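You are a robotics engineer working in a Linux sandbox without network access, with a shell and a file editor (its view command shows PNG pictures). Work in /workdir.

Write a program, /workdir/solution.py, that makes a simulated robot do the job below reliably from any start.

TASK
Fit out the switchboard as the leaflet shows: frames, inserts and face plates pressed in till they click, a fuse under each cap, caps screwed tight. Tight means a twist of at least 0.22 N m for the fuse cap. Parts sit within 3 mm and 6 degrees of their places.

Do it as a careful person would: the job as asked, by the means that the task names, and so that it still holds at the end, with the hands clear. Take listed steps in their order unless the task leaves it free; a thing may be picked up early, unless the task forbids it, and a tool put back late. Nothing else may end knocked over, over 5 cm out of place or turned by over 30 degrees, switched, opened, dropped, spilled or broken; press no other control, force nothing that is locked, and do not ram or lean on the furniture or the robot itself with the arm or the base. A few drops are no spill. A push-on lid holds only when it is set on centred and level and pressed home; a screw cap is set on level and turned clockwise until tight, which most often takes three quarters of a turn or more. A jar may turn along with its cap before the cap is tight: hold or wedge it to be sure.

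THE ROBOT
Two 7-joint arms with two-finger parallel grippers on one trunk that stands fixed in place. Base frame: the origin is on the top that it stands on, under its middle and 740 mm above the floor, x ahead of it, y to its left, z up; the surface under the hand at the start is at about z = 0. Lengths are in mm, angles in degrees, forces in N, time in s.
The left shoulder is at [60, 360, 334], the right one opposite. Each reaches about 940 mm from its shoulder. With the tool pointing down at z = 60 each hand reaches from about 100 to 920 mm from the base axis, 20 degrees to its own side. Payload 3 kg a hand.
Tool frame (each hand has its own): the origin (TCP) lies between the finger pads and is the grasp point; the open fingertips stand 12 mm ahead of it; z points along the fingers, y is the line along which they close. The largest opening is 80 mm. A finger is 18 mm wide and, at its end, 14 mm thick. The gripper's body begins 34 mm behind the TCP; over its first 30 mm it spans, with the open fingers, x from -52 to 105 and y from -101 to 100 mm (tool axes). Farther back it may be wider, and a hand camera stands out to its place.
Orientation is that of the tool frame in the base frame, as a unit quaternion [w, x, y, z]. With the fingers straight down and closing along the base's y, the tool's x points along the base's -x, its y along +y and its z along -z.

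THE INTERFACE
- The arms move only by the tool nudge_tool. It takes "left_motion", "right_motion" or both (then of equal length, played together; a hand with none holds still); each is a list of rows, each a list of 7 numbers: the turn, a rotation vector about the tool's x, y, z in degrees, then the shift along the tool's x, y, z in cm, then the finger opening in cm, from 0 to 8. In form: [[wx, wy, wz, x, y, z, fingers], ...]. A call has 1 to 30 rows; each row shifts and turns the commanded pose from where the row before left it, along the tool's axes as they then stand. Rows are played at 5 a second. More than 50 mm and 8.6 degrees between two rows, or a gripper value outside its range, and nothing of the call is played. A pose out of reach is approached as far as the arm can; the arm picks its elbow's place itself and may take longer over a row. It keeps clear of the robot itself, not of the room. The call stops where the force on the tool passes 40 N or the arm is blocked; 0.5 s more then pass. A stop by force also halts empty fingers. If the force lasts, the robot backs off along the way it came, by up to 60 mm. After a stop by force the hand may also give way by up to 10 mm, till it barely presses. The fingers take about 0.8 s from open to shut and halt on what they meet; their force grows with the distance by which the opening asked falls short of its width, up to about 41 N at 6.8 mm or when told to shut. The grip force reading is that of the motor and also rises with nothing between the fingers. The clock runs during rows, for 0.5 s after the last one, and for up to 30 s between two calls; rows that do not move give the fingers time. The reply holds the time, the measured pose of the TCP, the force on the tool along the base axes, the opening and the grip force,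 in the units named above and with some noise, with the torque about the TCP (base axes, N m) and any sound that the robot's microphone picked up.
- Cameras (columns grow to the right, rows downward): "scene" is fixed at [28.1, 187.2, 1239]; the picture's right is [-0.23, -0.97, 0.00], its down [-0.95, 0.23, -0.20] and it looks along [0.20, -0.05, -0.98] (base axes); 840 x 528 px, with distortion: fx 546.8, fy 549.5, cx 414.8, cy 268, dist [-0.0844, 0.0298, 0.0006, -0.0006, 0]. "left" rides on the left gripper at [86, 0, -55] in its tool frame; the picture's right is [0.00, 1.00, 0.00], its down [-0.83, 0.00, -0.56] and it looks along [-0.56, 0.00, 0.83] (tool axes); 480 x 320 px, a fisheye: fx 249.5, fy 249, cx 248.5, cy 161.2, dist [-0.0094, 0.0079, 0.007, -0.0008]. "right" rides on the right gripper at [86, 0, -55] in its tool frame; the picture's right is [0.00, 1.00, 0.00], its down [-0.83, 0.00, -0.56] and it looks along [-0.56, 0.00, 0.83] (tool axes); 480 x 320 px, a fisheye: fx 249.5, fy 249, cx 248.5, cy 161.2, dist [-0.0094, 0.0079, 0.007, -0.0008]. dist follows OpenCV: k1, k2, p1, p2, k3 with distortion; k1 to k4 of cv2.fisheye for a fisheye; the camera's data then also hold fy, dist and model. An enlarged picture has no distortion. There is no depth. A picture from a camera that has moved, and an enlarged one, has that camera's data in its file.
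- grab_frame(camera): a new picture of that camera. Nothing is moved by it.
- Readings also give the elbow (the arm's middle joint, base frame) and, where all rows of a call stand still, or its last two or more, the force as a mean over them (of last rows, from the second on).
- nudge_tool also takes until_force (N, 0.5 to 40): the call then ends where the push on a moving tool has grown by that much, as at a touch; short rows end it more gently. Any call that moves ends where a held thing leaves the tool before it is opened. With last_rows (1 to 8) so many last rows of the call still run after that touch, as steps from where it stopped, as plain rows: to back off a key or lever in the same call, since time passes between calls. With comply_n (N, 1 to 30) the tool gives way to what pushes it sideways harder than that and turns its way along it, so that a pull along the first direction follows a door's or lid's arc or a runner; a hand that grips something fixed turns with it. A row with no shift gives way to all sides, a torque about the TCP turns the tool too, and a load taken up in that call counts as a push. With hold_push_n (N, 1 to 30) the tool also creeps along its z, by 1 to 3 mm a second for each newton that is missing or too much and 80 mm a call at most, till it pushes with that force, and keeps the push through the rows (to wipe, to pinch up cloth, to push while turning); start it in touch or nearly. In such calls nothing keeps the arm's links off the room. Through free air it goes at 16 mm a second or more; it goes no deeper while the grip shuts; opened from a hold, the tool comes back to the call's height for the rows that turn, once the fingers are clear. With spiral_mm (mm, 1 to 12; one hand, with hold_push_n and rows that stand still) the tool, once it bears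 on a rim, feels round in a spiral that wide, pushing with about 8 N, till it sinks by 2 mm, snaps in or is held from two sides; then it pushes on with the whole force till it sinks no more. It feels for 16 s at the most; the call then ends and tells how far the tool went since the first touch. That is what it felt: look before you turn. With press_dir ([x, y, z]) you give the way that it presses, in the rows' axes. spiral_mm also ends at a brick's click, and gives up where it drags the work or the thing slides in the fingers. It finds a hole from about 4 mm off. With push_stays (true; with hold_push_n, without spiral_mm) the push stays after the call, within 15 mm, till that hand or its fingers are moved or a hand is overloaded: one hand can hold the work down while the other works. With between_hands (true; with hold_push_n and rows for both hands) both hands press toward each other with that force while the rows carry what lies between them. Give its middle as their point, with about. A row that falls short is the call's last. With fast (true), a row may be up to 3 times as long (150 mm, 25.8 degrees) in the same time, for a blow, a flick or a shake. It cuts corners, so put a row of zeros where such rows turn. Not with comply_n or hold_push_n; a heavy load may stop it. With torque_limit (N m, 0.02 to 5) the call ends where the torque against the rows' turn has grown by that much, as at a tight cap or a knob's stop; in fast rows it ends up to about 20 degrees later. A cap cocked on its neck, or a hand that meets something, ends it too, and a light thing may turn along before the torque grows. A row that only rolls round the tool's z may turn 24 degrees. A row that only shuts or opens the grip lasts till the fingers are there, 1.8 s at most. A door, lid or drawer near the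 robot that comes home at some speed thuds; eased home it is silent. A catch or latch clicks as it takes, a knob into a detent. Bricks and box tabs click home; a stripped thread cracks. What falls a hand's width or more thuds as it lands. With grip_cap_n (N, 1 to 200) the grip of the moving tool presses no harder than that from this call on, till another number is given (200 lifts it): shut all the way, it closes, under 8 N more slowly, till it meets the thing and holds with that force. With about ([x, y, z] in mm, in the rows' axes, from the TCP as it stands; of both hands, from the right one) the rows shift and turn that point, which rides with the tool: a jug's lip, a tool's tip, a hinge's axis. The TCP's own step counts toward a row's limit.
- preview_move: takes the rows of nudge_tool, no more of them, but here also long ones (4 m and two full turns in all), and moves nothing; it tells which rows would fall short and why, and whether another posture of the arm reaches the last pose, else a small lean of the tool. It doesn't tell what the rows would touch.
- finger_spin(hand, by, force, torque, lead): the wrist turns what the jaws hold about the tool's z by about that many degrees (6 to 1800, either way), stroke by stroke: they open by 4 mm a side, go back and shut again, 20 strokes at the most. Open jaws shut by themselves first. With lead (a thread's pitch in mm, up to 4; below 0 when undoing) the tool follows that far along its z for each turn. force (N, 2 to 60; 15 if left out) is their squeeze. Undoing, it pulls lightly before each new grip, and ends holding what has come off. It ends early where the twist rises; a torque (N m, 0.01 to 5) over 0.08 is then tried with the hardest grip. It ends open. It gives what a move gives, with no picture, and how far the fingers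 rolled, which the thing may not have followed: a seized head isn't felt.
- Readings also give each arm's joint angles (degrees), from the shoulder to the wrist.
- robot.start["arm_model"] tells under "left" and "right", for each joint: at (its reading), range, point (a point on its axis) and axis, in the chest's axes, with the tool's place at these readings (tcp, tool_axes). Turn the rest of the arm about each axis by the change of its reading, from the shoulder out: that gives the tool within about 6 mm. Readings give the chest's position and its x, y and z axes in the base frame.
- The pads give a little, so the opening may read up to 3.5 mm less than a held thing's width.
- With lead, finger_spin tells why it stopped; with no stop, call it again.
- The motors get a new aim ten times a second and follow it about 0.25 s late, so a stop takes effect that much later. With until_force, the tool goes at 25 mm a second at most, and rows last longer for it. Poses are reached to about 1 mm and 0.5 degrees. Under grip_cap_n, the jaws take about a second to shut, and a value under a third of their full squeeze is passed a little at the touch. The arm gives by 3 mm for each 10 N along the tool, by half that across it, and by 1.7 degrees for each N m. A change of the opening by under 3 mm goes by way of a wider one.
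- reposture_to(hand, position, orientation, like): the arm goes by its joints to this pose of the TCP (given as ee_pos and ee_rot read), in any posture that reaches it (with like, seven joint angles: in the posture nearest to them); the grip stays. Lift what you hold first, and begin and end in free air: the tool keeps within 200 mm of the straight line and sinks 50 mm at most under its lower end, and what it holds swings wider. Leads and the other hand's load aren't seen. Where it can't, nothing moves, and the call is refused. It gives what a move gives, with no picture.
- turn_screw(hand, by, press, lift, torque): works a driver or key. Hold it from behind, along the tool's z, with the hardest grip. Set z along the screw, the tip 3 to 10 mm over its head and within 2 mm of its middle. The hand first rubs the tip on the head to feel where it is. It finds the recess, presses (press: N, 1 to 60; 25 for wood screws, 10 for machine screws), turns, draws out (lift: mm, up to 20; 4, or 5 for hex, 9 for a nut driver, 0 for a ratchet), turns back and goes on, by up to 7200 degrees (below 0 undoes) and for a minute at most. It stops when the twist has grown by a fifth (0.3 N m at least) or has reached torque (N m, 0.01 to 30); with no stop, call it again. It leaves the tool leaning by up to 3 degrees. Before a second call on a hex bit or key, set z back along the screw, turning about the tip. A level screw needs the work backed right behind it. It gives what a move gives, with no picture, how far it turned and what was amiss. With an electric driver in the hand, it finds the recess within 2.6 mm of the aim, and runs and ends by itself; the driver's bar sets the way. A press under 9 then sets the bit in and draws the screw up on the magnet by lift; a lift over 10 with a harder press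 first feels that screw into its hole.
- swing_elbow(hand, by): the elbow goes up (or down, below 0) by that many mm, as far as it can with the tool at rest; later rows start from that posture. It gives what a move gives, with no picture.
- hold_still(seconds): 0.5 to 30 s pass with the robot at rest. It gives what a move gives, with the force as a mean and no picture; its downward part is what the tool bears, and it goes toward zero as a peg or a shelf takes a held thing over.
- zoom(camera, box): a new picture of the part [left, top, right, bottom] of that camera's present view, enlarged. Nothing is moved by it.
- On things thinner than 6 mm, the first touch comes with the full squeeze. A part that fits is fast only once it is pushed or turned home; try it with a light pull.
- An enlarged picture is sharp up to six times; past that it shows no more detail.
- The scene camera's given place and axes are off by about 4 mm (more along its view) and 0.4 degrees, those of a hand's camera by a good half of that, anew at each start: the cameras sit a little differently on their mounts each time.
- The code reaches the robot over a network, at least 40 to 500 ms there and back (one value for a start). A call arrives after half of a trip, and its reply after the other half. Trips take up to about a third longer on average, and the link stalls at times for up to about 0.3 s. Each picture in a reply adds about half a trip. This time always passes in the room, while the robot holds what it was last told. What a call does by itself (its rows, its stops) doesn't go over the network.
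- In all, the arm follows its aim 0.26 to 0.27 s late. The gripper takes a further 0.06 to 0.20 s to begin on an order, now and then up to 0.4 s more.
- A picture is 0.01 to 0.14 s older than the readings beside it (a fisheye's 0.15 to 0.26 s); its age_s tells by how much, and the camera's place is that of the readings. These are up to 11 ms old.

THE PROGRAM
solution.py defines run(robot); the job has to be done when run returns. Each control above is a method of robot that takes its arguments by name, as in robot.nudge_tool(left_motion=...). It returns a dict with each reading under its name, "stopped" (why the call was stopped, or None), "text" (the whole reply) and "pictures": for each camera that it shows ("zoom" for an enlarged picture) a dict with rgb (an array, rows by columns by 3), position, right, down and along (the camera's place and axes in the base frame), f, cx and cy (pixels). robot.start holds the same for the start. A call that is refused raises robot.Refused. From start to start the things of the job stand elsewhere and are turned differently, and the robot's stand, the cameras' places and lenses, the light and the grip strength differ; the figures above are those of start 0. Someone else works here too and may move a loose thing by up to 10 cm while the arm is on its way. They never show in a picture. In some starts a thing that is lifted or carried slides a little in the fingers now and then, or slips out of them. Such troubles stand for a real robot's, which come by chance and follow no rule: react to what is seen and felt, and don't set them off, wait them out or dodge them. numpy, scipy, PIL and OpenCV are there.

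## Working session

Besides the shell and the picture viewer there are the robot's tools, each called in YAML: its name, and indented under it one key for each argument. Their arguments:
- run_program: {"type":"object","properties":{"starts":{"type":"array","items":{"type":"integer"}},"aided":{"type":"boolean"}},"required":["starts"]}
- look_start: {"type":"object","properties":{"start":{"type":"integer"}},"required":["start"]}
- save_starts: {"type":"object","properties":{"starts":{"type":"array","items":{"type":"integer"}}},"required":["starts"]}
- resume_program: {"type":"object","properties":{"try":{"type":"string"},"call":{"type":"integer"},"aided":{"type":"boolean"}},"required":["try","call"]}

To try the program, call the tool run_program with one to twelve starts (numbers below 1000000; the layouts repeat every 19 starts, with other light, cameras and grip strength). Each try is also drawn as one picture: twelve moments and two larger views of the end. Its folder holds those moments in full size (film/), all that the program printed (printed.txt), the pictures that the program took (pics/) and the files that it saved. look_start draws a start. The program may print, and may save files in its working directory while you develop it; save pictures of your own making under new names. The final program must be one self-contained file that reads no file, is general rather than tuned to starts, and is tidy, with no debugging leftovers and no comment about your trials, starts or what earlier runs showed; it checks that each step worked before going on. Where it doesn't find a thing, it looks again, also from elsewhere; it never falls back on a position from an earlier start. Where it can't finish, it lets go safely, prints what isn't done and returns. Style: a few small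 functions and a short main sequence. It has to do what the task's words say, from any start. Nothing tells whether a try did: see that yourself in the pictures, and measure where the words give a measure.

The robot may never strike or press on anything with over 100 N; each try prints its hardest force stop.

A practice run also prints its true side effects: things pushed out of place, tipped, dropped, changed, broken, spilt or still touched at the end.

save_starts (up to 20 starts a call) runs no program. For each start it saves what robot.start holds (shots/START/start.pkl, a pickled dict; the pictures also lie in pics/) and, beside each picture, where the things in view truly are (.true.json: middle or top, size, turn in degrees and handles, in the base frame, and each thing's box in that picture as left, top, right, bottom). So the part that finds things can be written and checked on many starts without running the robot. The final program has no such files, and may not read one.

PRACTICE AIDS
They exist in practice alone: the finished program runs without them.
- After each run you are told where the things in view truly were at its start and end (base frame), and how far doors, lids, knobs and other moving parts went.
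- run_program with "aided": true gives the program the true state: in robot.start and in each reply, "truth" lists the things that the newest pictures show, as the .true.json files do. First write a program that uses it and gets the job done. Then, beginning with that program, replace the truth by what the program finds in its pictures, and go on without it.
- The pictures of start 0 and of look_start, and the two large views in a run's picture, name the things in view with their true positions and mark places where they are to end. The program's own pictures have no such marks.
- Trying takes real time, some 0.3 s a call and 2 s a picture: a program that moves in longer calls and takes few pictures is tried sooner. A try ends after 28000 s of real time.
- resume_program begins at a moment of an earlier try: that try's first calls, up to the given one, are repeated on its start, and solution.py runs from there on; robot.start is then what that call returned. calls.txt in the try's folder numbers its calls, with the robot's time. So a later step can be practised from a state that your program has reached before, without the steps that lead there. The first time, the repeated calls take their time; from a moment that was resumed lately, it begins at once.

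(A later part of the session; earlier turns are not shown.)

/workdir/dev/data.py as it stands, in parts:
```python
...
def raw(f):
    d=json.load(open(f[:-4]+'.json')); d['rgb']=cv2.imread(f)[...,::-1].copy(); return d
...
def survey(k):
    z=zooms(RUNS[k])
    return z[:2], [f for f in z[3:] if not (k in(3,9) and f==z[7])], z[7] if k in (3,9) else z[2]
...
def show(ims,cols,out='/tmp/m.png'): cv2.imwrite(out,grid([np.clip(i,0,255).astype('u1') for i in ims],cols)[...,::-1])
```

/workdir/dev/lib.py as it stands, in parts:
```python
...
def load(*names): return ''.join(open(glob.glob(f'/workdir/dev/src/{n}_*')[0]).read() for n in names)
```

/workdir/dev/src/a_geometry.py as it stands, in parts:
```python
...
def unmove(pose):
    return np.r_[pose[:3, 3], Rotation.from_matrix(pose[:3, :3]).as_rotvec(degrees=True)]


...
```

```bash
cd /workdir; cat dev/src/c_kinematics.py dev/src/d_vision.py
```

```text
# ---------------------------------------------------------------- the arms' kinematics

LOW = np.array([-164, -99, -164, 6, -164, -33, -209.])
HIGH = np.array([164, 99, 164, 174, 164, 179, 119.])
EASY = np.array([15, 0, 0, 130, 0, 55, -45.])
PARKED = np.array([0, -20, 0, 100, 0, 85, 0.])
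LINKS = [(0, 334, 0), (0, 0, -90), (0, 316, 90), (82.5, 0, 90), (-82.5, 384, -90), (0, 0, 90), (88, 0, 90)]
MIRROR = {'right': np.eye(4), 'left': np.diag([1., -1, 1, 1])}
FOOT = np.array([60, -360, 0.])
# Balls that wrap the links: link, centre in its frame, radius. The first seven are shoulder and upper arm.
BALLS = np.array([
    (0, 0, 0, -130, 62), (0, 0, 0, -65, 68), (0, 0, 70, 0, 64), (0, 0, -70, 0, 64),
    (1, 0, -70, 0, 66), (1, 0, -135, 0, 62), (1, 0, -200, 0, 62),
    (2, 0, 0, -70, 62), (3, 0, 0, 55, 60), (3, 0, 0, -55, 60), (3, -75, 55, 0, 62), (3, -82, 115, 0, 62),
    (4, 0, 0, -210, 62), (4, 0, 50, -150, 50), (4, 0, -50, -150, 50), (4, 0, 75, -80, 42), (4, 0, -75, -80, 42),
    (4, 0, 70, 0, 58), (4, 0, -70, 0, 58), (5, 0, 0, 0, 60), (5, 88, 35, 0, 54), (5, 88, -10, 0, 54),
    (6, 0, 0, 70, 52), (6, 0, 60, 75, 32), (6, 0, -60, 75, 32)])


def forward(side, q):
    """The tool's pose and the centres of the links' balls, for one or many sets of joint readings."""
    angles = np.radians(q * [1, 1, 1, -1, 1, -1, 1] + [0, 0, 0, 0, 0, 180, 0])
    pose, frames = move(*FOOT), []
    for (a, d, twist), angle in zip(LINKS, np.degrees(np.moveaxis(angles, -1, 0))):
        pose = pose @ move(a, rx=twist) @ move(z=d, rz=angle)
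        frames.append(MIRROR[side] @ pose)
    frames = np.stack(frames, -3)
    balls = apply(frames[..., BALLS[:, 0], :, :], BALLS[:, None, 1:4])[..., 0, :]
    return frames[..., 6, :, :] @ move(z=207, rz=180) @ MIRROR[side], balls


def postures(side, tool):
    """All joint readings that give this tool pose, with the last joint in steps of 1.5 degrees."""
    tool = MIRROR[side] @ tool @ MIRROR[side]
    q7, bend, flip = (g.ravel() for g in np.meshgrid(np.radians(np.arange(LOW[6], HIGH[6], 1.5)), [1, -1], [1, -1]))
    mix = lambda a, u, b, v: a[:, None] * u + b[:, None] * v
    turn = lambda u, v, axis: np.arctan2(dot(np.cross(u, v), axis), dot(u, v))
    z7, x6 = tool[:3, 2], mix(-np.cos(q7), tool[:3, 0], np.sin(q7), tool[:3, 1])
    wrist = tool[:3, 3] - 207 * z7 - 88 * x6 - FOOT - [0, 0, 334]
    upper, fore = np.hypot(316, 82.5), np.hypot(384, 82.5)
    with np.errstate(invalid='ignore'):
        q4 = (np.arctan2(82.5, 316) + np.arctan2(82.5, 384)
              + np.arccos((dot(wrist, wrist) - upper ** 2 - fore ** 2) / (2 * upper * fore)))
        along, a, b = 384 + 316 * np.cos(q4) + 82.5 * np.sin(q4), dot(wrist, x6), wrist @ z7
        q6 = np.arctan2(a, b) + bend * np.arccos(along / np.hypot(a, b))
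    z5 = mix(np.sin(q6), x6, np.cos(q6), z7)
    x4 = unit(along[:, None] * z5 - wrist)
    z3, x3 = mix(-np.sin(q4), x4, np.cos(q4), z5), mix(np.cos(q4), x4, np.sin(q4), z5)
    q1, q2 = np.arctan2(flip * z3[:, 1], flip * z3[:, 0]), flip * np.arccos(z3[:, 2].clip(-1, 1))
    q3 = turn(np.stack([np.cos(q1) * np.cos(q2), np.sin(q1) * np.cos(q2), -np.sin(q2)], 1), x3, z3)
    q5 = turn(x4, mix(-np.cos(q6), x6, np.sin(q6), z7), z5)
    q = np.degrees(np.stack([q1, q2, q3, q4, q5, (q6 + np.pi / 2) % (2 * np.pi) - np.pi / 2, q7], 1))
    return q[((q > LOW + 2) & (q < HIGH - 2)).all(1)]


def strain(q):
    """How awkward a posture is: far from an easy one, or near the joints' limits."""
    room = np.minimum(q - LOW, HIGH - q)
    return (((q - EASY) * [.4, .3, .8, .3, 1, .3, .25]) ** 2 + 12 * (18 - room).clip(0) ** 2).sum(-1) / 1000


def nearest(side, tool, like):
    """The posture for this tool pose that is nearest to a given one, or None if all are far from it."""
    q = postures(side, tool)
    change = np.linalg.norm(q - like, axis=1)
    return q[change.argmin()] if len(q) and change.min() < 60 else None


@lru_cache(None)
def hand(opening):
    """The gripper's shape in the tool frame; the finger tips come first."""
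    tips = [Prism(18, 14, -9, 12.3, y=s * (opening / 2 + 7)) for s in (1, -1)]
    roots = [Prism(21, 26, -34, -9, y=s * (opening / 2 + 13)) for s in (1, -1)]
    return (*tips, *roots, Prism(58, 208, -107, -33, 16), Prism(30, 56, -87, -45, x=-45), Prism(84, 46, -95, -40, x=69))


# ---------------------------------------------------------------- finding things by their footprints

class Picture:
    """An enlarged (distortion-free) picture. fix is the camera's offset from where it is said to be."""

    def __init__(self, data, fix, wood=None):
        self.said = move(*data['position'])
        self.said[:3, :3] = Rotation.from_matrix(np.stack([data['right'], data['down'], data['along']], 1)).as_matrix()
        self.fix, self.focal, self.centre = fix, data['f'], np.array([data['cx'], data['cy']]) - .5
        self.rgb = cv2.GaussianBlur(data['rgb'].astype(np.float32), (0, 0), .8)
        self.shade = np.sqrt(self.rgb) * 16
        r, g, b = np.moveaxis(np.log(self.rgb + 8), -1, 0)
        tint = np.stack([r - g, g - b], -1)
        if wood is None:
            middle = self.plan(tint, np.arange(200, 600, 4.), np.arange(-400, 400, 4.), 0)
            wood = np.median(middle[(middle > [.03, .2]).all(-1)], 0)
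        alike = np.linalg.norm(tint - wood, axis=-1) < .07
        self.wood = np.median(tint[alike], 0) if alike.mean() > .1 else wood
        red, yellow = unit(self.wood)
        strength, hue = (tint - self.wood) @ [red, yellow], (tint - self.wood) @ [yellow, -red]
        odd = np.hypot(hue / np.where(hue > 0, .065, .13), strength / np.where(strength < 0, .16, .3))
        light, weight = (r + g + b) / 3, (odd < .7) + np.float32(1e-4)
        light -= cv2.blur(light * weight, (161, 161)) / cv2.blur(weight, (161, 161))
        self.colour = np.stack([strength, hue, light], -1).astype(np.float32)
        self.table = (2 - 2 * np.hypot(odd, light.clip(0) / .6)).clip(-.5, .5).astype(np.float32) + .5
        self.blue = ((-.5 - strength) * 8 + .5).clip(0, 1).astype(np.float32)

    @property
    def pose(self):
        return self.said @ self.fix

    def project(self, points):
        ray = apply(inv(self.pose), points)
        return ray[..., :2] / ray[..., 2:].clip(1) * self.focal + self.centre

    @staticmethod
    def sample(image, pixels):
        pixels = pixels.astype(np.float32)
        return cv2.remap(image, pixels[..., 0], pixels[..., 1], cv2.INTER_LINEAR)

    def plan(self, image, x, y, z):
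        """An image of this picture laid out on the level z, with x down its rows and y along them."""
        return self.sample(image, self.project(np.stack(np.broadcast_arrays(x[:, None], y, z), -1)))


@lru_cache(None)
def stencil(footprint, step, yaw, rim):
    """Weights that give the mean of a plan round a footprint less its mean on it."""
    half = int((np.linalg.norm(bounds(footprint)[:, :2], axis=1).max() + rim + 2 * step) / step)
    ticks = np.arange(-half, half + 1) * step
    points = np.stack(np.broadcast_arrays(ticks[:, None], ticks, 0.), -1)
    tall, points = [p._replace(bottom=-999, top=999) for p in footprint], apply(move(rz=-yaw), points)
    inside, away = (-depth(tall, points) / step + .2).clip(0, 1), depth(tall[:1], points) - 1.5
    around = (away / step + .5).clip(0, 1) * ((rim - away) / step + .5).clip(0, 1)
    return (around / around.sum() - inside / inside.sum()).astype(np.float32)


def match_footprint(footprint, bare, x, y, yaws, least=.5, rim=5):
    """Poses where a footprint is covered and bare table lies round it, as (score, pose), best first."""
    best, turn = np.zeros_like(bare), np.zeros_like(bare)
    for yaw in yaws:
        score = cv2.filter2D(bare, -1, stencil(footprint, round(x[1] - x[0]), yaw, rim))
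        turn[score > best] = yaw
        best = np.maximum(best, score)
    peaks = np.argwhere((best == cv2.dilate(best, np.ones((11, 11)))) & (best > least))
    return sorted(((best[i, j], move(x[i], y[j], rz=turn[i, j])) for i, j in peaks), key=lambda m: -m[0])


def overlap(a, b):
    """Whether two things stand over the same bit of table."""
    if np.linalg.norm(a.place - b.place) > sum(np.linalg.norm(bounds(t.shape), axis=1).max() for t in (a, b)):
        return False
    sunk = lambda a, b: b.distance(apply(a.pose, cloud(a.shape)) * [1, 1, 0] + [0, 0, 5]).min()
    return min(sunk(a, Thing(solids(b.shape), b.pose)), sunk(b, Thing(solids(a.shape), a.pose))) < -2


def spot(picture, x, y, reach):
    """All that looks like a part within reach of a point of the table."""
    bare, found = np.maximum(picture.table, picture.blue), []
    for rest in RESTS:
        face = rest.footprint[0]
        step = int(np.clip(min(face.length, face.width) / 8, 2, 4))
        ticks = np.arange(-reach - face.length, reach + face.length, step)
        plan = np.maximum(*(picture.plan(bare, x + ticks, y + ticks, z) for z in (face.bottom, face.top)))
        yaws = (0,) if face.length == 2 * face.radius else range(0, 180, 10 if face.length > 60 else 15)
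        for score, pose in match_footprint(rest.footprint, plan, x + ticks, y + ticks, yaws, .55):
            if abs(pose[:2, 3] - [x, y]).max() < reach:
                found.append(Part(SHAPES[rest.kind], pose @ rest.pose, kind=rest.kind, score=score))
    return found


# ---------------------------------------------------------------- measuring things by their edges

@lru_cache(None)
def rims(shape):
    """Points on a shape's level edges, their directions, and a point of free air beside each."""
    found = []
    for p in shape:
        step = np.clip(min(p.length, p.width) / 14, 1.5, 4)
        for z, inward in ((p.top, -.5), (p.bottom, .5))[:1 if p.hole else 2]:
            points, normals = outline(p, z, step)
            beside = points + [0, 0, inward]
            real = (depth(shape, beside + .5 * normals) > 0) & (depth(shape, beside - .5 * normals) < 0)
            found.append(np.stack([points, np.cross(normals, [0, 0, 1]), points + .3 * normals + [0, 0, .3]])[:, real])
    return np.concatenate(found, 1)


def flanks(shape, eye):
    """The same for the upright edges that bound each prism as it is seen from the eye."""
    found = []
    for p in solids(shape):
        points, normals = outline(p, 0, .3)
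        ray, middle = unit(points[:, :2] - eye[:2]), [p.x, p.y] - eye[:2]
        bearing = ray[:, 0] * middle[1] - ray[:, 1] * middle[0]
        if depth([p._replace(bottom=-999, top=999)], eye) > 0:
            for k, z in product((bearing.argmin(), bearing.argmax()), np.arange(p.bottom + 2, p.top - 1, 2)):
                found.append([points[k] + [0, 0, z], [0, 0, 1], points[k] + .3 * normals[k] + [0, 0, z]])
    return np.reshape(found, (-1, 3, 3)).swapaxes(0, 1)


class Sight:
    """The edges of a thing that a picture can show, with other things in the way."""

    def __init__(self, picture, thing, others=()):
        eye = picture.pose[:3, 3]
        points, ways, air = np.concatenate([rims(thing.shape), flanks(thing.shape, unmove(inv(thing.pose) @ picture.pose)[:3])], 1)
        pixels = picture.project(apply(thing.pose, points))
        shown = ((pixels > 6) & (pixels < np.array(picture.rgb.shape[1::-1]) - 7)).all(1)
        air = apply(thing.pose, air[shown])[:, None]
        rays = air + unit(eye - air) * np.geomspace(1, 130, 50)[:, None]
        shown[shown] = np.min([t.distance(rays, 3.).min(1) - gap for t, gap in ((thing, 0), *((t, .1) for t in others))], 0) > 0
        self.picture, self.points = picture, points[shown]
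        self.along = unit(picture.project(apply(thing.pose, points + .1 * ways)) - pixels)[shown]
        self.across = self.along[:, ::-1] * [1, -1]
        self.scale = picture.focal / np.median(apply(inv(picture.pose) @ thing.pose, self.points)[:, 2]) if shown.any() else 1.

    def pixels(self, poses):
        return self.picture.project(apply(poses, self.points))

    def support(self, poses, blur):
        """How much of the edges the picture bears out (0 to 1), with the thing at each of these poses."""
        sigma = max(blur * self.scale, .5)
        image = cv2.GaussianBlur(self.picture.shade, (0, 0), sigma) * (sigma + 1)
        gx, gy = np.gradient(image, axis=(1, 0))
        tensor = np.stack([dot(gx, gx), dot(gx, gy), dot(gy, gy)], -1)
        xx, xy, yy = np.moveaxis(self.picture.sample(tensor, self.pixels(poses)), -1, 0)
        nx, ny = self.across.T
        across = np.sqrt((xx * nx * nx + 2 * xy * nx * ny + yy * ny * ny).clip(0))
        return (across / (np.sqrt(xx + yy) + 6) * across / np.sqrt(xx + yy + 1e-6)).mean(-1)

    def match(self, pose, reach):
        """For each edge point the nearest clear edge within reach, in pixels, and its weight."""
        pixels, span = self.pixels(pose), max(2., reach * self.scale)
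        ticks = np.arange(-np.ceil(span) - 1, np.ceil(span) + 1.1, .5)
        lines = pixels[:, None] + ticks[:, None] * self.across[:, None]
        profile = sum(self.picture.sample(self.picture.shade, lines + k * self.along[:, None]) for k in (-2, 0, 2)) / 3
        slope, ticks = np.linalg.norm(profile[:, 2:] - profile[:, :-2], axis=2), ticks[2:-2]
        before, here, after = slope[:, :-2], slope[:, 1:-1], slope[:, 2:]
        merit = np.sqrt(here) * (here >= np.maximum(before, after)) * np.exp(-(ticks / span) ** 2)
        best = np.arange(len(pixels)), merit.argmax(1)
        a, b, c = before[best], here[best], after[best]
        offset = ticks[best[1]] + .25 * ((a - c) / np.minimum(a - 2 * b + c, -1e-6)).clip(-1, 1)
        return pixels + offset[:, None] * self.across, (merit[best] > 0) * np.minimum(1, b / 10)


def search(sight, pose, span, step):
    """The best of the poses on a grid that reaches span (shifts, then turns) to both sides of a pose."""
    size = np.linalg.norm(sight.points, axis=1).max()
    steps = [step] * 3 + [np.degrees(step / size)] * 3
    axes = [np.linspace(-s, s, 2 * int(np.ceil(s / d)) + 1) for s, d in zip(span, steps)]
    poses = pose @ move(*np.array(list(product(*axes))).T)
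    return poses[sight.support(poses, step / 2).argmax()]


def settle(sights, poses_of, spread, reaches=(1.5, 1., .6, .6)):
    """The unknowns, each expected within its spread of 0, that lay the sights' edges on the pictures' own."""
    x = np.zeros(len(spread))
    for reach in reaches:
        matches = [sight.match(pose, reach) for sight, pose in zip(sights, poses_of(x))]

        def misses(x):
            return np.concatenate([dot(s.pixels(pose) - pixels, s.across) / s.scale * weight / (reach / 3)
                                   for s, pose, (pixels, weight) in zip(sights, poses_of(x), matches)])

        for _ in range(3):
            miss = misses(x)
            slopes = np.array([(misses(x + d) - miss) / 1e-3 for d in np.eye(len(x)) * 1e-3])
            trust, pull = .2 / (1 + miss ** 2), 1 / np.square(spread)
            x = x - np.linalg.solve(slopes * trust @ slopes.T + np.diag(pull), slopes @ (trust * miss) + pull * x)
    return x
```

```bash
cd /workdir; cat dev/src/e_arm.py dev/src/x_collect.py; cat dev/lib.py dev/data.py dev/py; ls /tmp/*.pkl /tmp/*.py; cat /tmp/t.py
```

```text
# ---------------------------------------------------------------- moving an arm

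DOWN = move(rx=180)
CAMERA = move(86, 0, -55, ry=-34.2) @ move(rz=90)
TRAVEL_FLOOR, TRAVEL_GAP = 30, 14


class Arm:
    """One arm with its gripper and camera. room lists the things that it has to keep clear of."""

    def __init__(self, robot, side, room):
        self.robot, self.side, self.room, self.other = robot, side, room, None
        self.opening, self.load, self.camera_fix = 80., None, move()
        self.read(robot.start)
        self.aim = self.tool

    def read(self, reply):
        w, x, y, z = reply[self.side + '_ee_rot']
        self.tool = move(*reply[self.side + '_ee_pos'], *Rotation.from_quat([x, y, z, w]).as_rotvec(degrees=True))
        self.joints = np.array(reply[self.side + '_joint angles'])
        self.width = reply[self.side + '_grip_width']
        return reply

    def hand_gap(self, tools, points, floor=0):
        """Least distance from the room and the other arm, for points of the tool at each of these poses."""
        points = apply(tools, points)
        other_tool, other_balls = forward(self.other.side, self.other.joints)
        gaps = [thing.distance(points) for thing in (*self.room, Thing(hand(80), other_tool))]
        gaps.append((cdist(points.reshape(-1, 3), other_balls) - BALLS[:, 4] - 10).min(1).reshape(gaps[0].shape))
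        return np.min([*gaps, points[..., 2] - floor], (0, -1))

    def link_gap(self, q):
        """Least distance of the links from the room, the other arm and their own hand, for each posture."""
        tools, balls = forward(self.side, q)
        other_tool, other_balls = forward(self.other.side, self.other.joints)
        radii, apart = BALLS[:, 4], lambda a, b: np.linalg.norm(a[..., None, :] - b[..., None, :, :], axis=-1)
        gaps = [thing.distance(balls, 100.) for thing in (*self.room, Thing(hand(80), other_tool))]
        room = np.min([*gaps, balls[..., 2], (apart(balls, other_balls) - radii - 10).min(-1)], 0) - radii
        wrist = apart(balls[:, 13:], balls[:, :7]) - radii[13:, None] - radii[:7]
        gripper = depth(hand(80), apply(inv(tools), balls[:, :13])) - radii[:13]
        return np.min([room[:, 4:].min(1), wrist.min((1, 2)), gripper.min(1)], 0)

    def reach(self, *tools):
        """The easiest chain of clear postures through these tool poses, or None."""
        q = postures(self.side, tools[0])
        if not len(q):
            return None
        gap = self.link_gap(q)
        order = np.argsort(strain(q) + (30 - gap).clip(0) * .3)
        for first in q[order[gap[order] > 4]][:24:4]:
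            chain = [first]
            while len(chain) < len(tools) and chain[-1] is not None:
                chain.append(nearest(self.side, tools[len(chain)], chain[-1]))
            if chain[-1] is not None and self.link_gap(np.array(chain)).min() > 4:
                return chain
        return None

    def body(self):
        """Points of the hand and of what it carries, in the tool frame."""
        points = cloud(hand(round(self.opening)))
        return points if self.load is None else np.vstack([points, apply(self.load.pose, cloud(self.load.shape))])

    def travel_gap(self, q):
        return np.minimum(self.link_gap(q), self.hand_gap(forward(self.side, q)[0], self.body(), TRAVEL_FLOOR))

    def route(self, goal):
        """Postures that lead to the goal by straight, clear moves of the joints."""
        ends = np.array([self.joints, goal])
        raised = [nearest(self.side, move(z=z) @ forward(self.side, q)[0], q) for q in ends for z in (50, 120, 200)]
        random = np.random.default_rng(0)
        stray = random.permutation(np.linspace(*ends, 40)) * .7 + PARKED * .3 + random.normal(0, 22, (40, 7))
        nodes = np.array([*ends, *(q for q in raised if q is not None), PARKED, *stray.clip(LOW + 10, HIGH - 10)])
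        need = self.travel_gap(nodes)
        keep = (need > TRAVEL_GAP) | (np.arange(len(nodes)) < 2)
        nodes, need = nodes[keep], need[keep].clip(None, TRAVEL_GAP + 3) - 3
        cost, tested = cdist(nodes, nodes) + 30, set()
        while True:
            length, before = shortest_path(cost, indices=1, return_predecessors=True)
            if np.isinf(length[0]):
                raise Trouble(f'no clear way for the {self.side} arm')
            path = [0]
            while path[-1] != 1:
                path.append(before[path[-1]])
            legs = [leg for leg in zip(path, path[1:]) if leg not in tested]
            if not legs:
                return nodes[path]
            a, b = legs[0]
            tested.add((a, b))
            steps = int(abs(nodes[a] - nodes[b]).max() / 2.5) + 3
            if (self.travel_gap(np.linspace(nodes[a], nodes[b], steps)) < np.linspace(need[a], need[b], steps)).any():
                cost[a, b] = cost[b, a] = 0

    def travel(self, goal):
        """Go to a posture by a clear way."""
        path = self.route(goal)
        for a, b in zip(path, path[1:]):
            for q in np.linspace(a, b, int(abs(b - a).max() / 70) + 2)[1:]:
                self.go(forward(self.side, q)[0], q)

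    def go(self, tool, like=None):
        """Go straight to a tool pose, exactly."""
        x, y, z, w = Rotation.from_matrix(tool[:3, :3]).as_quat().tolist()
        try:
            reply = self.read(self.robot.reposture_to(
                hand=self.side, position=tool[:3, 3].tolist(), orientation=[w, x, y, z],
                like=(self.joints if like is None else like).tolist()))
        except self.robot.Refused as why:
            raise Trouble(f'the {self.side} arm refused a move: {why}')
        self.aim = self.tool if reply['stopped'] else tool
        if reply['stopped']:
            raise Trouble(f'the {self.side} arm was stopped: {reply["stopped"]}')

    def park(self):
        if abs(self.joints - PARKED).max() > 15:
            self.travel(PARKED)

    def play(self, rows, **options):
        return self.read(self.robot.nudge_tool(**{self.side + '_motion': rows}, **options))

    def rise(self, height, step=25., **options):
        """Move straight up, or down if height is below 0; True if the move was cut short."""
        count = int(np.ceil(abs(height) / step))
        row = [0, 0, 0, *(self.aim[2, :3] * height / count / 10).tolist(), self.opening / 10]
        stopped = self.play([row] * count, **options)['stopped']
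        self.aim = move(z=self.tool[2, 3] - self.aim[2, 3] if stopped else height) @ self.aim
        return bool(stopped)

    def grip(self, opening):
        self.opening = float(np.clip(opening, 0, 80))
        self.play([[0, 0, 0, 0, 0, 0, self.opening / 10]])

    def look(self, points):
        """An enlarged picture of the part of the hand camera's view that holds these points."""
        ray = apply(inv(self.tool @ CAMERA), points)
        pixels = 249 * np.arccos(unit(ray)[:, 2:]) * unit(ray[:, :2]) + [248, 161]
        box = np.r_[(pixels.min(0) - 6).clip(0, [440, 280]), (pixels.max(0) + 6).clip(40, [480, 320])]
        data = self.robot.zoom(camera=self.side, box=box.astype(int).tolist())['pictures']['zoom']
        return Picture(data, self.camera_fix)


def ring(x, y, radius, z=0):
    return outline(disc(2 * radius, 0, 0, x=x, y=y), z)[0]


def viewpoints(arm, x, y, height):
    for lean, side, heading in product((0, 15), (0, 90, 180, 270), (180, 135, 225, 90, 270, 0)):
        if lean or not side:
            tool = move(x, y, rz=side) @ move(ry=lean) @ move(z=height, rz=heading - side) @ DOWN @ move(ry=22) @ move(-86, 0, 55)
            if arm.hand_gap(tool, arm.body()) > 20 and (q := arm.reach(tool)):
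                yield strain(q[0]) + lean * .3 + np.linalg.norm(q[0] - arm.joints) / 50, q[0]


def run(robot):
    walls = [Thing(WALL, move(830)), Thing(WALL, move(0, 520, rz=90))]
    unknown = Thing((Prism(600, 3000, 0, 290, x=750),))
    room = [*walls, unknown, Thing(MAST), *(Thing(ARM_FOOT, move(60, y)) for y in (360, -360))]
    left, right = arms = Arm(robot, 'left', room), Arm(robot, 'right', room)
    left.other, right.other = right, left
    for arm in arms:
        arm.rise(100)
    for arm in arms:
        arm.park()
    pictures = [arm.look(ring(350, arm.tool[1, 3] * .6, 800)) for arm in arms]
    far, low, high = table_extent(pictures)
    middle = (low + high) / 2
    arms[int(middle < 0)].look(np.array([[x, middle + s * 230, z] for s in (1, -1) for x, z in ((560, 0), (735, 275))]))
    walls[0].pose, walls[1].pose = move(far + 20), move(0, high + 20, rz=90)
    columns = np.linspace(low + 200, high - 200, 4)
    for arm, ys in ((right, columns[:2]), (left, columns[:1:-1])):
        for x, y in ((130, ys[0]), (500, ys[0]), (500, ys[1]), (130, ys[1])):
            found = min(viewpoints(arm, x, y, 490), key=lambda c: c[0], default=None)
            if found is None:
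                print('no view', x, y); continue
            try:
                arm.travel(found[1])
            except Trouble as e:
                print(e); continue
            arm.look(ring(x, y, 260))
        arm.park()
import sys,time,pickle,os; sys.path.insert(0,'/workdir/dev')
from data import *
def load(*names): return ''.join(open(glob.glob(f'/workdir/dev/src/{n}_*')[0]).read() for n in names)
import json,glob,cv2,numpy as np,sys
sys.path.insert(0,'/workdir')
np.set_printoptions(precision=2,suppress=True,linewidth=170)
RUNS={int(d.split('start')[1])%19:d for d in sorted(glob.glob('/workdir/runs/01[456]_start*'))}
def raw(f):
    d=json.load(open(f[:-4]+'.json')); d['rgb']=cv2.imread(f)[...,::-1].copy(); return d
def zooms(d): return sorted(glob.glob(d+'/pics/*zoom.png'),key=lambda f:int(f.split('/')[-1].split('_')[0]))
def survey(k):
    z=zooms(RUNS[k])
    return z[:2], [f for f in z[3:] if not (k in(3,9) and f==z[7])], z[7] if k in (3,9) else z[2]
def truth(k):
    out={}
    for f in glob.glob(f'/workdir/shots/{k}/pics/*.true.json'):
        for t in json.load(open(f))['things']: out[(t['name'],tuple(t['centre']))]=t
    return list(out.values())
def grid(ims,cols):
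    h=max(i.shape[0] for i in ims); w=max(i.shape[1] for i in ims)
    ims=[cv2.copyMakeBorder(i if i.ndim==3 else np.dstack([i]*3),0,h-i.shape[0],0,w-i.shape[1],0) for i in ims]
    while len(ims)%cols: ims.append(np.zeros_like(ims[0]))
    return np.vstack([np.hstack(ims[k:k+cols]) for k in range(0,len(ims),cols)])
def show(ims,cols,out='/tmp/m.png'): cv2.imwrite(out,grid([np.clip(i,0,255).astype('u1') for i in ims],cols)[...,::-1])
#!/bin/bash
export PYTHONPATH=/workdir/dev:$PYTHONPATH MALLOC_TRIM_THRESHOLD_=2000000000 MALLOC_MMAP_THRESHOLD_=1000000000 OPENBLAS_NUM_THREADS=1
exec timeout 560 python "$@"
/tmp/c.pkl
/tmp/fixed.pkl
/tmp/found.pkl
/tmp/o.py
/tmp/t.py
/tmp/t2.py
from lib import *
exec(load(*'abd'))
F=pickle.load(open('/tmp/fixed.pkl','rb')); out={}
for k in range(19):
    t=time.time()
    ov,tiles,leaf=survey(k); ov=[Picture(raw(f),move()) for f in ov]
    pics=[Picture(raw(f),move(),ov[int(i<4)].wood) for i,f in enumerate(tiles)]
    ext,B,L,_=F[k]; board=Thing(BOARD,B)
    s=Sight(max(pics,key=lambda p:len(Sight(p,board).points)),board); board.pose=search(s,B,(10,20,0,0,0,2),2); board.pose=search(s,board.pose,(2,2,0,0,0,.6),.7)
    fixed=[board,Thing(LEAFLET,L),Thing(MAST),*(Thing(ARM_FOOT,move(60,y)) for y in (360,-360))]
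    c=[]; t1=time.time()
    for i,p in enumerate(pics):
        for q in spot(p,*p.pose[:2,3],270):
            q.pic=i
            if -60<q.place[0]<ext[0] and ext[1]<q.place[1]<ext[2] and min(f.distance(q.place*[1,1,0]+[0,0,2.]) for f in fixed)>2: c.append(q)
    t2=time.time()
    c.sort(key=lambda q:-q.score-.15*(q.kind in('frame','plate'))); keep=[]
    for q in c:
        o=next((o for o in keep if overlap(o,q)),None)
        if o is None: keep.append(q); q.views=[q]
        elif o.kind==q.kind and np.linalg.norm(o.place-q.place)<12: o.views.append(q)
    t3=time.time()
    for o in keep:
      for q in o.views:
        s=Sight(pics[q.pic],q); q.sup=0
        if len(s.points)>5:
            lie=abs(q.pose[2,2])<.5
            q.pose=search(s,q.pose,(0,3,3,9,0,0) if lie else (3,3,0,0,0,0 if q.kind in('cap','fuse') else 9),1.); q.sup=s.support(q.pose[None],.5)[0]
    tr=truth(k); line=''
    for n in SHAPES:
        line+=' '+n+':'
        for o in keep:
            if o.kind!=n: continue
            cen=apply(o.pose,np.array([[0,0,10.]]))[0]
            m=[x for x in tr if np.hypot(*(cen[:2]-x['centre'][:2]))<14]; o.true=m[0]['name'] if m else None
            for x in m: x['hit']=o
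            line+=' %s%d/%d'%('*' if m else '',o.score*100,max(q.sup for q in o.views)*100)
    print(k,unmove(board.pose)[[0,1,5]],line,'MISS',[(x['name'],x['centre']) for x in tr if 'hit' not in x],np.diff([t,t1,t2,t3,time.time()]).round(),flush=True)
    out[k]=(ext,board.pose,L,[dict(kind=o.kind,pose=o.pose,score=o.score,true=o.true,views=[(q.pic,q.pose,q.score,q.sup) for q in o.views]) for o in keep])
pickle.dump(out,open('/tmp/found.pkl','wb'))
```

```bash
cd /workdir; ls runs | head -60; ls shots; ls pics | head; cat dev/ex.py | head -150; cat /tmp/t2.py /tmp/o.py
```

```text
002_start2
003_start2
004_start2
005_start2
006_start2
007_start2
008_start14
009_start2
010_start2
011_start2
012_start2
013_start2
014_start22
014_start9
015_start19
015_start20
015_start21
015_start23
015_start24
015_start25
015_start26
015_start27
015_start29
016_start30
016_start31
016_start32
016_start33
016_start34
016_start35
016_start36
016_start37
0
1
10
11
12
13
14
15
16
17
18
2
3
4
5
6
7
8
9
a.png
m0.png
m12.png
m16.png
m4.png
m8.png
import numpy as np, time, pickle, json
np.set_printoptions(precision=2,suppress=True,linewidth=170)
from scipy.spatial.transform import Rotation as Ro, Slerp
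def quat2R(q): return Ro.from_quat([q[1],q[2],q[3],q[0]]).as_matrix()
def R2quat(R):
    x,y,z,w=Ro.from_matrix(R).as_quat(); return [float(w),float(x),float(y),float(z)]
def down(yaw):
    "tool z down, tool x heading yaw"
    c,s=np.cos(np.radians(yaw)),np.sin(np.radians(yaw))
    return np.array([[c,s,0],[s,-c,0],[0,0,-1.]])
def roty(a): return Ro.from_euler('y',a,degrees=True).as_matrix()
from kin import *
class Arm:
    def __init__(s,robot,side):
        s.robot=robot; s.side=side; s.open=80; s.read(robot.start); s.cp,s.cR=s.p,s.R
    def read(s,r):
        s.r=r
        s.p=np.array(r[s.side+'_ee_pos'],float); s.R=quat2R(r[s.side+'_ee_rot']); s.q=np.array(r[s.side+'_joint angles'])
        s.F=np.array(r[s.side+'_contact_force']); s.w=r[s.side+'_grip_width']
        return r
    def rows(s,p,R,step=45,rstep=8,p0=None,R0=None):
        p0=s.cp if p0 is None else p0; R0=s.cR if R0 is None else R0
        rv=Ro.from_matrix(R0.T@R).as_rotvec()
        n=int(max(1,np.ceil(np.linalg.norm(p-p0)/step),np.ceil(np.degrees(np.linalg.norm(rv))/rstep)))
        out=[];Rc=R0
        for i in range(n):
            d=Rc.T@(p-p0)/n
            out.append([*np.degrees(rv/n),*(d/10),s.open/10]); Rc=Rc@Ro.from_rotvec(rv/n).as_matrix()
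        return [[float(v) for v in r] for r in out]
    def play(s,rows,**k):
        for i in range(0,len(rows),30):
            r=s.read(s.robot.nudge_tool(**{s.side+'_motion':rows[i:i+30]},**k))
            extra=[l for l in r['text'].split('\n') if not l.startswith(('left','right','chest','time_s','head','stops so','stopped'))]
            if r['stopped'] or extra: print('   !',(r['stopped'] or '')[:90],extra)
            if r['stopped']: break
        return r
    def go(s,p,R,settle=2,step=45,**k):
        p=np.array(p,float)
        r=s.play(s.rows(p,R,step)+[[0,0,0,0,0,0,s.open/10]]*settle,**k)
        s.cp,s.cR=(s.p,s.R) if r['stopped'] else (p,R)
        print(s.side,'go',p.round(1),'err',(s.p-p).round(1),np.degrees(Ro.from_matrix(s.R@R.T).as_rotvec()).round(2),'q',s.q,'F',s.F,'t',r['time_s'])
        return r
    def grip(s,w,**k):
        s.open=w; r=s.play([[0,0,0,0,0,0,w/10]],**k); print(s.side,'grip',w,'->',s.w,r[s.side+'_finger_force'],'F',s.F); return r
    def look(s,target,yaw,dist,tilt=0):
        "put camera axis on target; tilt: camera axis from vertical (34 = tool vertical)"
        R=down(yaw)@roty(34.1-tilt)
        al=R@np.array([-.5624,0,.8268]); cam=np.array(target)-al*dist
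        return s.jump(cam-R@np.array([86,0,-55.]),R)
    def zoom(s,k=3,c=(248.5,161.2)):
        w,h=240/k,160/k
        return s.robot.zoom(camera=s.side,box=[int(c[0]-w),int(c[1]-h),int(c[0]+w),int(c[1]+h)])['pictures']['zoom']
    def jump(s,p,R,q=None):
        p=np.array(p,float)
        if q is None: q=best(pose(p,R),s.side)
        if q is None: print('no ik',p); return
        try: r=s.read(s.robot.reposture_to(hand=s.side,position=p.tolist(),orientation=R2quat(R),like=q.tolist()))
        except s.robot.Refused as e: print('refused',p,q.round(),e); return
        s.cp,s.cR=p,R
        print(s.side,'jump',p.round(1),'err',(s.p-p).round(1),np.degrees(Ro.from_matrix(s.R@R.T).as_rotvec()).round(2),'q',s.q,'dq',(s.q-q).round(),'t',r['time_s'],r['stopped'] or '')
        return r
    def aim(s,cam,target,yaw):
        "camera at cam looking at target; picture's up leans to heading yaw"
        al=unit(np.array(target,float)-cam); up=np.array([np.cos(np.radians(yaw)),np.sin(np.radians(yaw)),0]) if yaw is not None else np.array([0,0,-1.])
        right=unit(np.cross(al,up)); dn=np.cross(al,right)
        C=np.array([[0,1,0],[-.8268,0,-.5624],[-.5624,0,.8268]])
        R=Ro.from_matrix(np.stack([right,dn,al],1)@C).as_matrix()
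        return s.jump(np.array(cam)-R@np.array([86,0,-55.]),R)
    def snap(s): return s.robot.grab_frame(camera=s.side)['pictures'][s.side]
    def touch(s,depth,force=4,step=2,**k):
        "move along tool z"
        n=int(np.ceil(abs(depth)/step)); r=s.play([[0,0,0,0,0,depth/n/10,s.open/10]]*n,until_force=force,**k)
        if r['stopped']: s.cp,s.cR=s.p,s.R
        else: s.cp=s.cp+s.cR[:,2]*depth
        print(s.side,'touch',s.p,'F',s.F,'w',s.w,'t',r['time_s']); return r
    def still(s,t=.5):
        r=s.read(s.robot.hold_still(seconds=t)); print(s.side,'still',s.p,r[s.side+'_mean force'],r[s.side+'_wrist_torque'],'w',s.w); return r
    def up(s,d):
        return s.go(s.cp+[0,0,d],s.cR,settle=0)
    def zoomat(s,P,half):
        "zoom on base-frame point, half angle in fisheye px"
        d=(np.array(P)-s.p)@s.R-[86,0,-55]; C=np.array([[0,1,0],[-.8268,0,-.5624],[-.5624,0,.8268]]); d=C@d
        th=np.arctan2(np.hypot(d[0],d[1]),d[2]); u,v=np.array([248.5,161.2])+249.5*th*unit(d[:2])
        return s.robot.zoom(camera=s.side,box=[int(max(0,u-half)),int(max(0,v-half)),int(min(480,u+half)),int(min(320,v+half))])['pictures']['zoom']
    def spiral(s,mm=3,push=20,n=5,**k):
        r=s.play([[0,0,0,0,0,0,s.open/10]]*n,hold_push_n=push,spiral_mm=mm,**k); s.cp,s.cR=s.p,s.R
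        print(s.side,'spiral',s.p,'F',s.F,r.get(s.side+'_mean force'),'w',s.w,'t',r['time_s'],[l for l in r['text'].split('\n') if l.startswith(s.side) and not l.startswith((s.side+'_',s.side+' joints'))]); return r
    def push(s,push=20,n=10,**k):
        r=s.play([[0,0,0,0,0,0,s.open/10]]*n,hold_push_n=push,**k); s.cp,s.cR=s.p,s.R
        print(s.side,'push',s.p,'F',s.F,r.get(s.side+'_mean force'),'w',s.w,'t',r['time_s'],[l for l in r['text'].split('\n') if l.startswith(s.side) and not l.startswith((s.side+'_',s.side+' joints'))]); return r
import sys,time; sys.path.insert(0,'/workdir/dev')
from data import *
exec(open('src/a_geometry.py').read()+open('src/b_things.py').read()+open('src/d_vision.py').read())
ims=[]
for k,ii in ((5,(2,3,4,7)),(11,(3,4,7)),(18,(3,))):
    ov,tiles,leaf=survey(k); ov=[Picture(raw(f),move()) for f in ov]
    for i in ii:
        p=Picture(raw(tiles[i]),move(),ov[int(i<4)].wood); ims+=[p.rgb,p.bare*255]
show([cv2.resize(i,(400,400)) for i in ims],4)
import json,cv2,numpy as np,sys
def ortho(s,z):
    c=json.load(open(f'shots/{s}/pics/000_scene.json')); im=cv2.imread(f'shots/{s}/pics/000_scene.png')
    X,Y=np.meshgrid(np.arange(1300,-700,-5.),np.arange(1500,-1300,-5.),indexing='ij')
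    P=np.stack([X,Y,X*0+z],-1)-c['position']; d=P@np.array([c['right'],c['down'],c['along']]).T
    x,y=d[...,0]/d[...,2],d[...,1]/d[...,2]; r=x*x+y*y; k=c['dist']; g=1+k[0]*r+k[1]*r*r
    u=np.where((d[...,2]>0)&(r<1.5),x*g*c['f']+c['cx'],-9); o=cv2.remap(im,u.astype('f4'),(y*g*c['fy']+c['cy']).astype('f4'),1)
    for x in range(-500,1300,500): cv2.line(o,(0,(1300-x)//5),(560,(1300-x)//5),(0,0,255) if x==0 else (255,0,0),1)
    for y in range(-1000,1500,500): cv2.line(o,((1500-y)//5,0),((1500-y)//5,400),(0,0,255) if y==0 else (255,0,0),1)
    cv2.putText(o,f'{s} z={z}',(5,20),0,.6,(0,255,255),1); return o
S=[[9,5,16],[17,7,13]]
cv2.imwrite('/tmp/m.png',np.vstack([np.hstack([ortho(s,z) for s in row]) for row,z in ((S[0],0),(S[0],-740),(S[1],0))]))
```

View /workdir/start0/pics/000_scene.png

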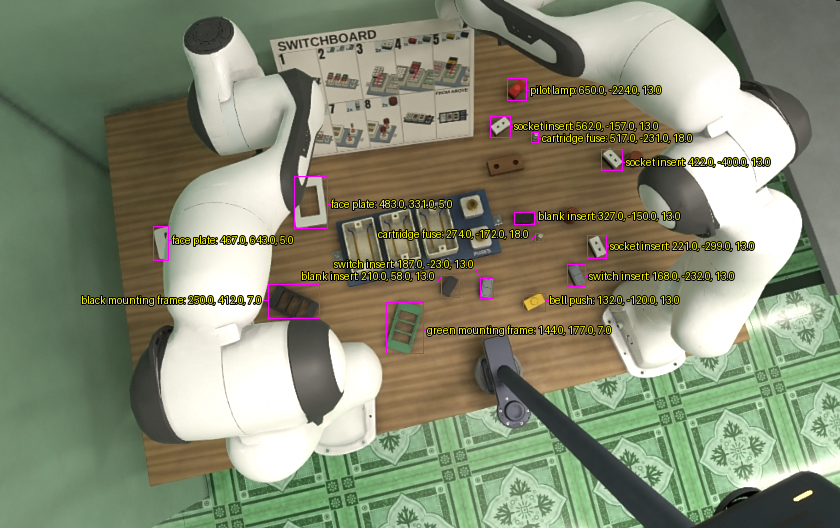

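```bash
cd /workdir; cat > /tmp/v.py <<'E'
from lib import *
k=int(sys.argv[1])
ov,tiles,leaf=survey(k)
show([raw(f)['rgb'] for f in tiles],4)
print([raw(f)['rgb'].shape for f in tiles], [raw(f)['f'] for f in tiles])
E
dev/py /tmp/v.py 2; cat > /tmp/w.py <<'E'
from lib import *
exec(load(*'ab'))
F=pickle.load(open('/tmp/found.pkl','rb'))
for k in range(19):
    ext,B,L,parts=F[k]
    print(k,np.round(ext),unmove(B)[:2].round(),unmove(L)[[0,1,5]].round(), ' '.join('%s%s(%d,%d)'%(p['kind'][:2],'' if p['true'] else '?',*p['pose'][:2,3]) for p in parts if p['true'] or max(v[3] for v in p['views'])>.58))
E
dev/py /tmp/w.py
```

```text
[(480, 480, 3), (480, 480, 3), (480, 480, 3), (480, 480, 3), (480, 480, 3), (480, 480, 3), (480, 480, 3), (480, 480, 3)] [354.1, 354.1, 354.1, 354.1, 354.1, 354.1, 354.1, 354.1]
0 [ 825. -595.  790.] [339. 141.] [670. 115.  -4.] pl(461,472) fr(248,412) fr(142,178) pl(481,332) in(167,-229) fr?(137,559) in(130,-118) in(560,-155) in(419,-399) in(219,-298) ca?(306,-260) in(185,-22) pl(464,642) in(323,-151) in(207,57) ca?(406,-454) st?(463,-146) fu(272,-172) fu(514,-231) in(647,-225) fu?(108,-107)
1 [ 825. -500.  895.] [339. 241.] [670. 190.   0.] pl(510,178) pl(382,486) fr(159,192) pl(434,722) in(82,-213) fr(290,723) in(305,-102) in(385,-260) in(451,-188) ca?(299,-190) ca(227,-66) st?(461,-48) fr(619,529) in(76,-75) in?(345,-330) in?(200,-312) in(507,62) fu(253,117) fu(351,9) in(552,-114) fu(465,-200) fu(350,9)
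2 [ 825. -600.  800.] [342. 141.] [670.  75.   2.] pl(481,150) pl(487,468) fr(131,68) pl(408,610) fr(440,339) in(448,-288) in(190,-190) in(502,15) in(125,-168) in(425,-432) in(342,-293) ca?(570,-357) in(483,-385) in(213,-22) ca?(436,-27) fu(402,-196) fu(292,-184) ca(214,50) st?(465,-150) fu(205,25) fu(399,-200) fu(178,-176) fu(284,-179)
3 [ 775. -450.  945.] [286. 292.] [625. 195.   0.] pl(286,845) pl(462,483) in(235,-46) fu(427,-231) pl?(400,623) in(103,35) fr(196,520) in(357,-42) in(138,145) ca?(138,-123) in(353,-220) in(190,32) fr(242,667) in(459,99) ca?(466,189) in(436,323) st?(415,0) fu(340,-135) in?(-4,548) fu?(7,500)
4 [ 830. -795.  600.] [343. -60.] [ 690. -185.    8.] pl(467,226) pl?(572,365) pl(529,126) fr(344,185) in(104,-201) fr(165,200) in(303,-628) fr(238,386) fu(455,-21) in(424,-537) ca?(393,-402) in(487,-250) ca?(330,-493) in(572,-549) in(152,-479) in(370,-632) in(513,-137) fu(454,-88) ca(242,-313)
5 [ 835. -500.  900.] [341. 241.] [680. 145.   2.] fr(109,548) pl(490,233) pl?(435,726) pl(440,546) fr(182,687) in(315,-228) in(492,-154) ca?(198,-178) in(113,105) in(169,-273) in(524,11) fu(457,64) in(412,-159) in(584,-135) ca?(138,-16) fr(283,497) in(501,-240) fu(276,14) st?(464,-46) ca(402,-27) fu(420,-18) fu?(445,-78)
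6 [ 830. -500.  895.] [341. 244.] [670. 205.   0.] fr(269,754) in(280,-141) fu(134,28) pl(487,436) in(648,-92) ca?(334,-84) fr(130,546) in(222,125) in(392,-166) in(549,-78) in(233,-3) fr(346,446) in(116,-101) pl(350,589) in(143,83) pl?(515,729) fu(469,185) ca?(400,-260) st?(462,-46)
7 [ 830. -800.  600.] [344. -60.] [675.   0.  -2.] fr(328,155) pl(478,267) pl?(544,455) fr(313,266) fr(115,51) pl(498,59) in(214,-403) in(623,-325) in(479,-95) in(254,-608) in(118,-475) ca?(509,-246) in(309,-423) in(565,-468) fu(229,-249) ca?(291,-518) in(437,-510) fu(435,-160) st?(466,-344) fu(480,-535)
8 [ 830. -495.  890.] [337. 242.] [695. 270.  -2.] pl(483,518) pl?(473,653) fr(73,543) pl(499,374) in(498,-124) in(179,-44) in(589,-16) in(409,-140) in(466,116) fr(317,596) ca?(210,-181) ca?(208,11) fu(578,-192) in(180,77) in(601,-105) in(253,-87) fu(80,-56) fr(285,471) in(345,-226) st?(463,-44)
9 [ 835. -905.  495.] [ 337. -158.] [ 695. -280.   -4.] fr(349,77) pl(536,131) pl?(419,351) in(624,-554) in(244,-449) ca?(500,-520) fr(164,4) in(180,-575) fr(105,217) pl(499,-40) ca?(373,-591) in(458,-601) fu(469,-253) in(252,-681) in(392,-711) in(226,-249) in(160,-234) fu(473,-164) st?(462,-445) ca(179,-144) fu(184,-167) fu(467,-161)
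10 [ 830. -495.  900.] [343. 244.] [675. 190.   0.] pl(518,526) fr(221,483) pl(497,426) in(500,144) in(316,-101) in(187,-44) in(377,-324) fr(250,783) in(409,-215) in(141,95) in(560,-79) in(129,-155) fu(554,-188) pl?(487,698) ca?(283,-24) ca?(598,-144) fu(489,-160) fr(306,624) ca(243,261) fu?(461,-18)
11 [ 835. -495.  890.] [340. 243.] [665. 215.   4.] pl(469,440) pl(491,547) fr(233,707) pl?(648,672) fu(526,50) in(397,-108) fr(275,480) ca?(290,-206) ca?(311,-293) in(184,-255) in(452,-140) in(526,-201) fr(115,492) in(269,-27) in(285,-131) in(445,234) fu(494,206) st?(463,-48) in(100,-13)
12 [ 785. -550.  840.] [291. 192.] [625. 180.  -2.] pl(558,472) pl(413,371) fr?(95,625) fr(206,445) in(443,131) in(501,-206) ca?(261,-282) pl(608,592) fr(82,223) in(399,-179) in(147,-174) in(79,-28) in(490,-326) in(108,42) ca?(32,-230) fu(398,242) fu(475,197) in(183,130) st?(415,-91) ca(240,-107) fu(437,114) fu(474,202)
13 [ 825. -800.  595.] [337. -57.] [ 650. -140.    2.] fr(325,205) pl(483,125) in(484,-174) in(408,-444) pl(492,223) in(329,-592) in(305,-518) in(174,-204) fr(356,431) ca?(338,-425) in(461,-107) pl?(539,361) fr(243,311) in(207,-269) fu(550,-499) in(483,-482) ca?(136,-533) fu(225,-372) in(215,-458) st?(463,-345)
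14 [ 830. -495.  895.] [340. 241.] [635. 145.   4.] fr(424,518) pl(666,514) fr(119,515) fu(162,31) in(462,74) pl?(500,705) ca?(130,-122) in(381,-223) in(328,-215) in(265,-245) in(398,-138) in(184,98) pl(518,423) in(542,-182) ca?(393,-61) in(518,-276) pl(119,678) fu(227,-160) st?(464,-45) ca(217,-48)
15 [ 830. -490.  895.] [341. 238.] [670. 185.  -2.] in(287,-143) in(282,-80) fr(328,542) pl(580,495) pl?(635,644) in(506,43) ca?(539,-189) fr(163,224) in(123,-76) in(370,-128) fr(159,475) in(442,-142) pl(486,348) in(452,-275) fu(257,-228) in(160,58) ca?(505,223) st?(464,-49) ca(481,154) fu(248,251)
16 [ 830. -895.  505.] [ 342. -158.] [ 690. -145.   10.] fr(419,340) pl(430,189) fr(306,115) pl?(649,181) pl(467,38) fr(159,108) ca?(483,-558) in(150,-650) in(552,-709) in(501,-239) in(381,-754) ca?(336,-494) in(287,-677) in(568,-547) in(199,-424) in(193,-285) fu(451,-123) fu(265,-447) st?(466,-450) in(404,-549) fu(449,-130)
17 [ 830. -795.  595.] [339. -60.] [685. -80.  -6.] fr(157,161) pl(371,189) fr(150,-145) pl(460,362) pl(487,-99) in(572,-366) in(210,12) fu?(156,-213) fr(311,361) in(327,-358) in(179,-447) in(173,-551) in(334,-513) in(373,-584) ca?(264,-356) in(372,-431) ca?(542,-580) in(250,-443) fu(300,-442) fu(294,-444)
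18 [ 825. -500.  895.] [337. 241.] [590. 235.  -4.] fr(174,247) pl(481,585) fr(348,699) fr(352,481) pl(535,761) in(72,-106) in(255,-57) in(383,-120) ca?(330,-298) ca?(242,-207) fu(440,-233) in(160,120) in(303,-177) in(616,-39) in(81,55) fu(218,61) in(86,-33) pl?(93,567) st?(461,-47) in(275,-112)
```

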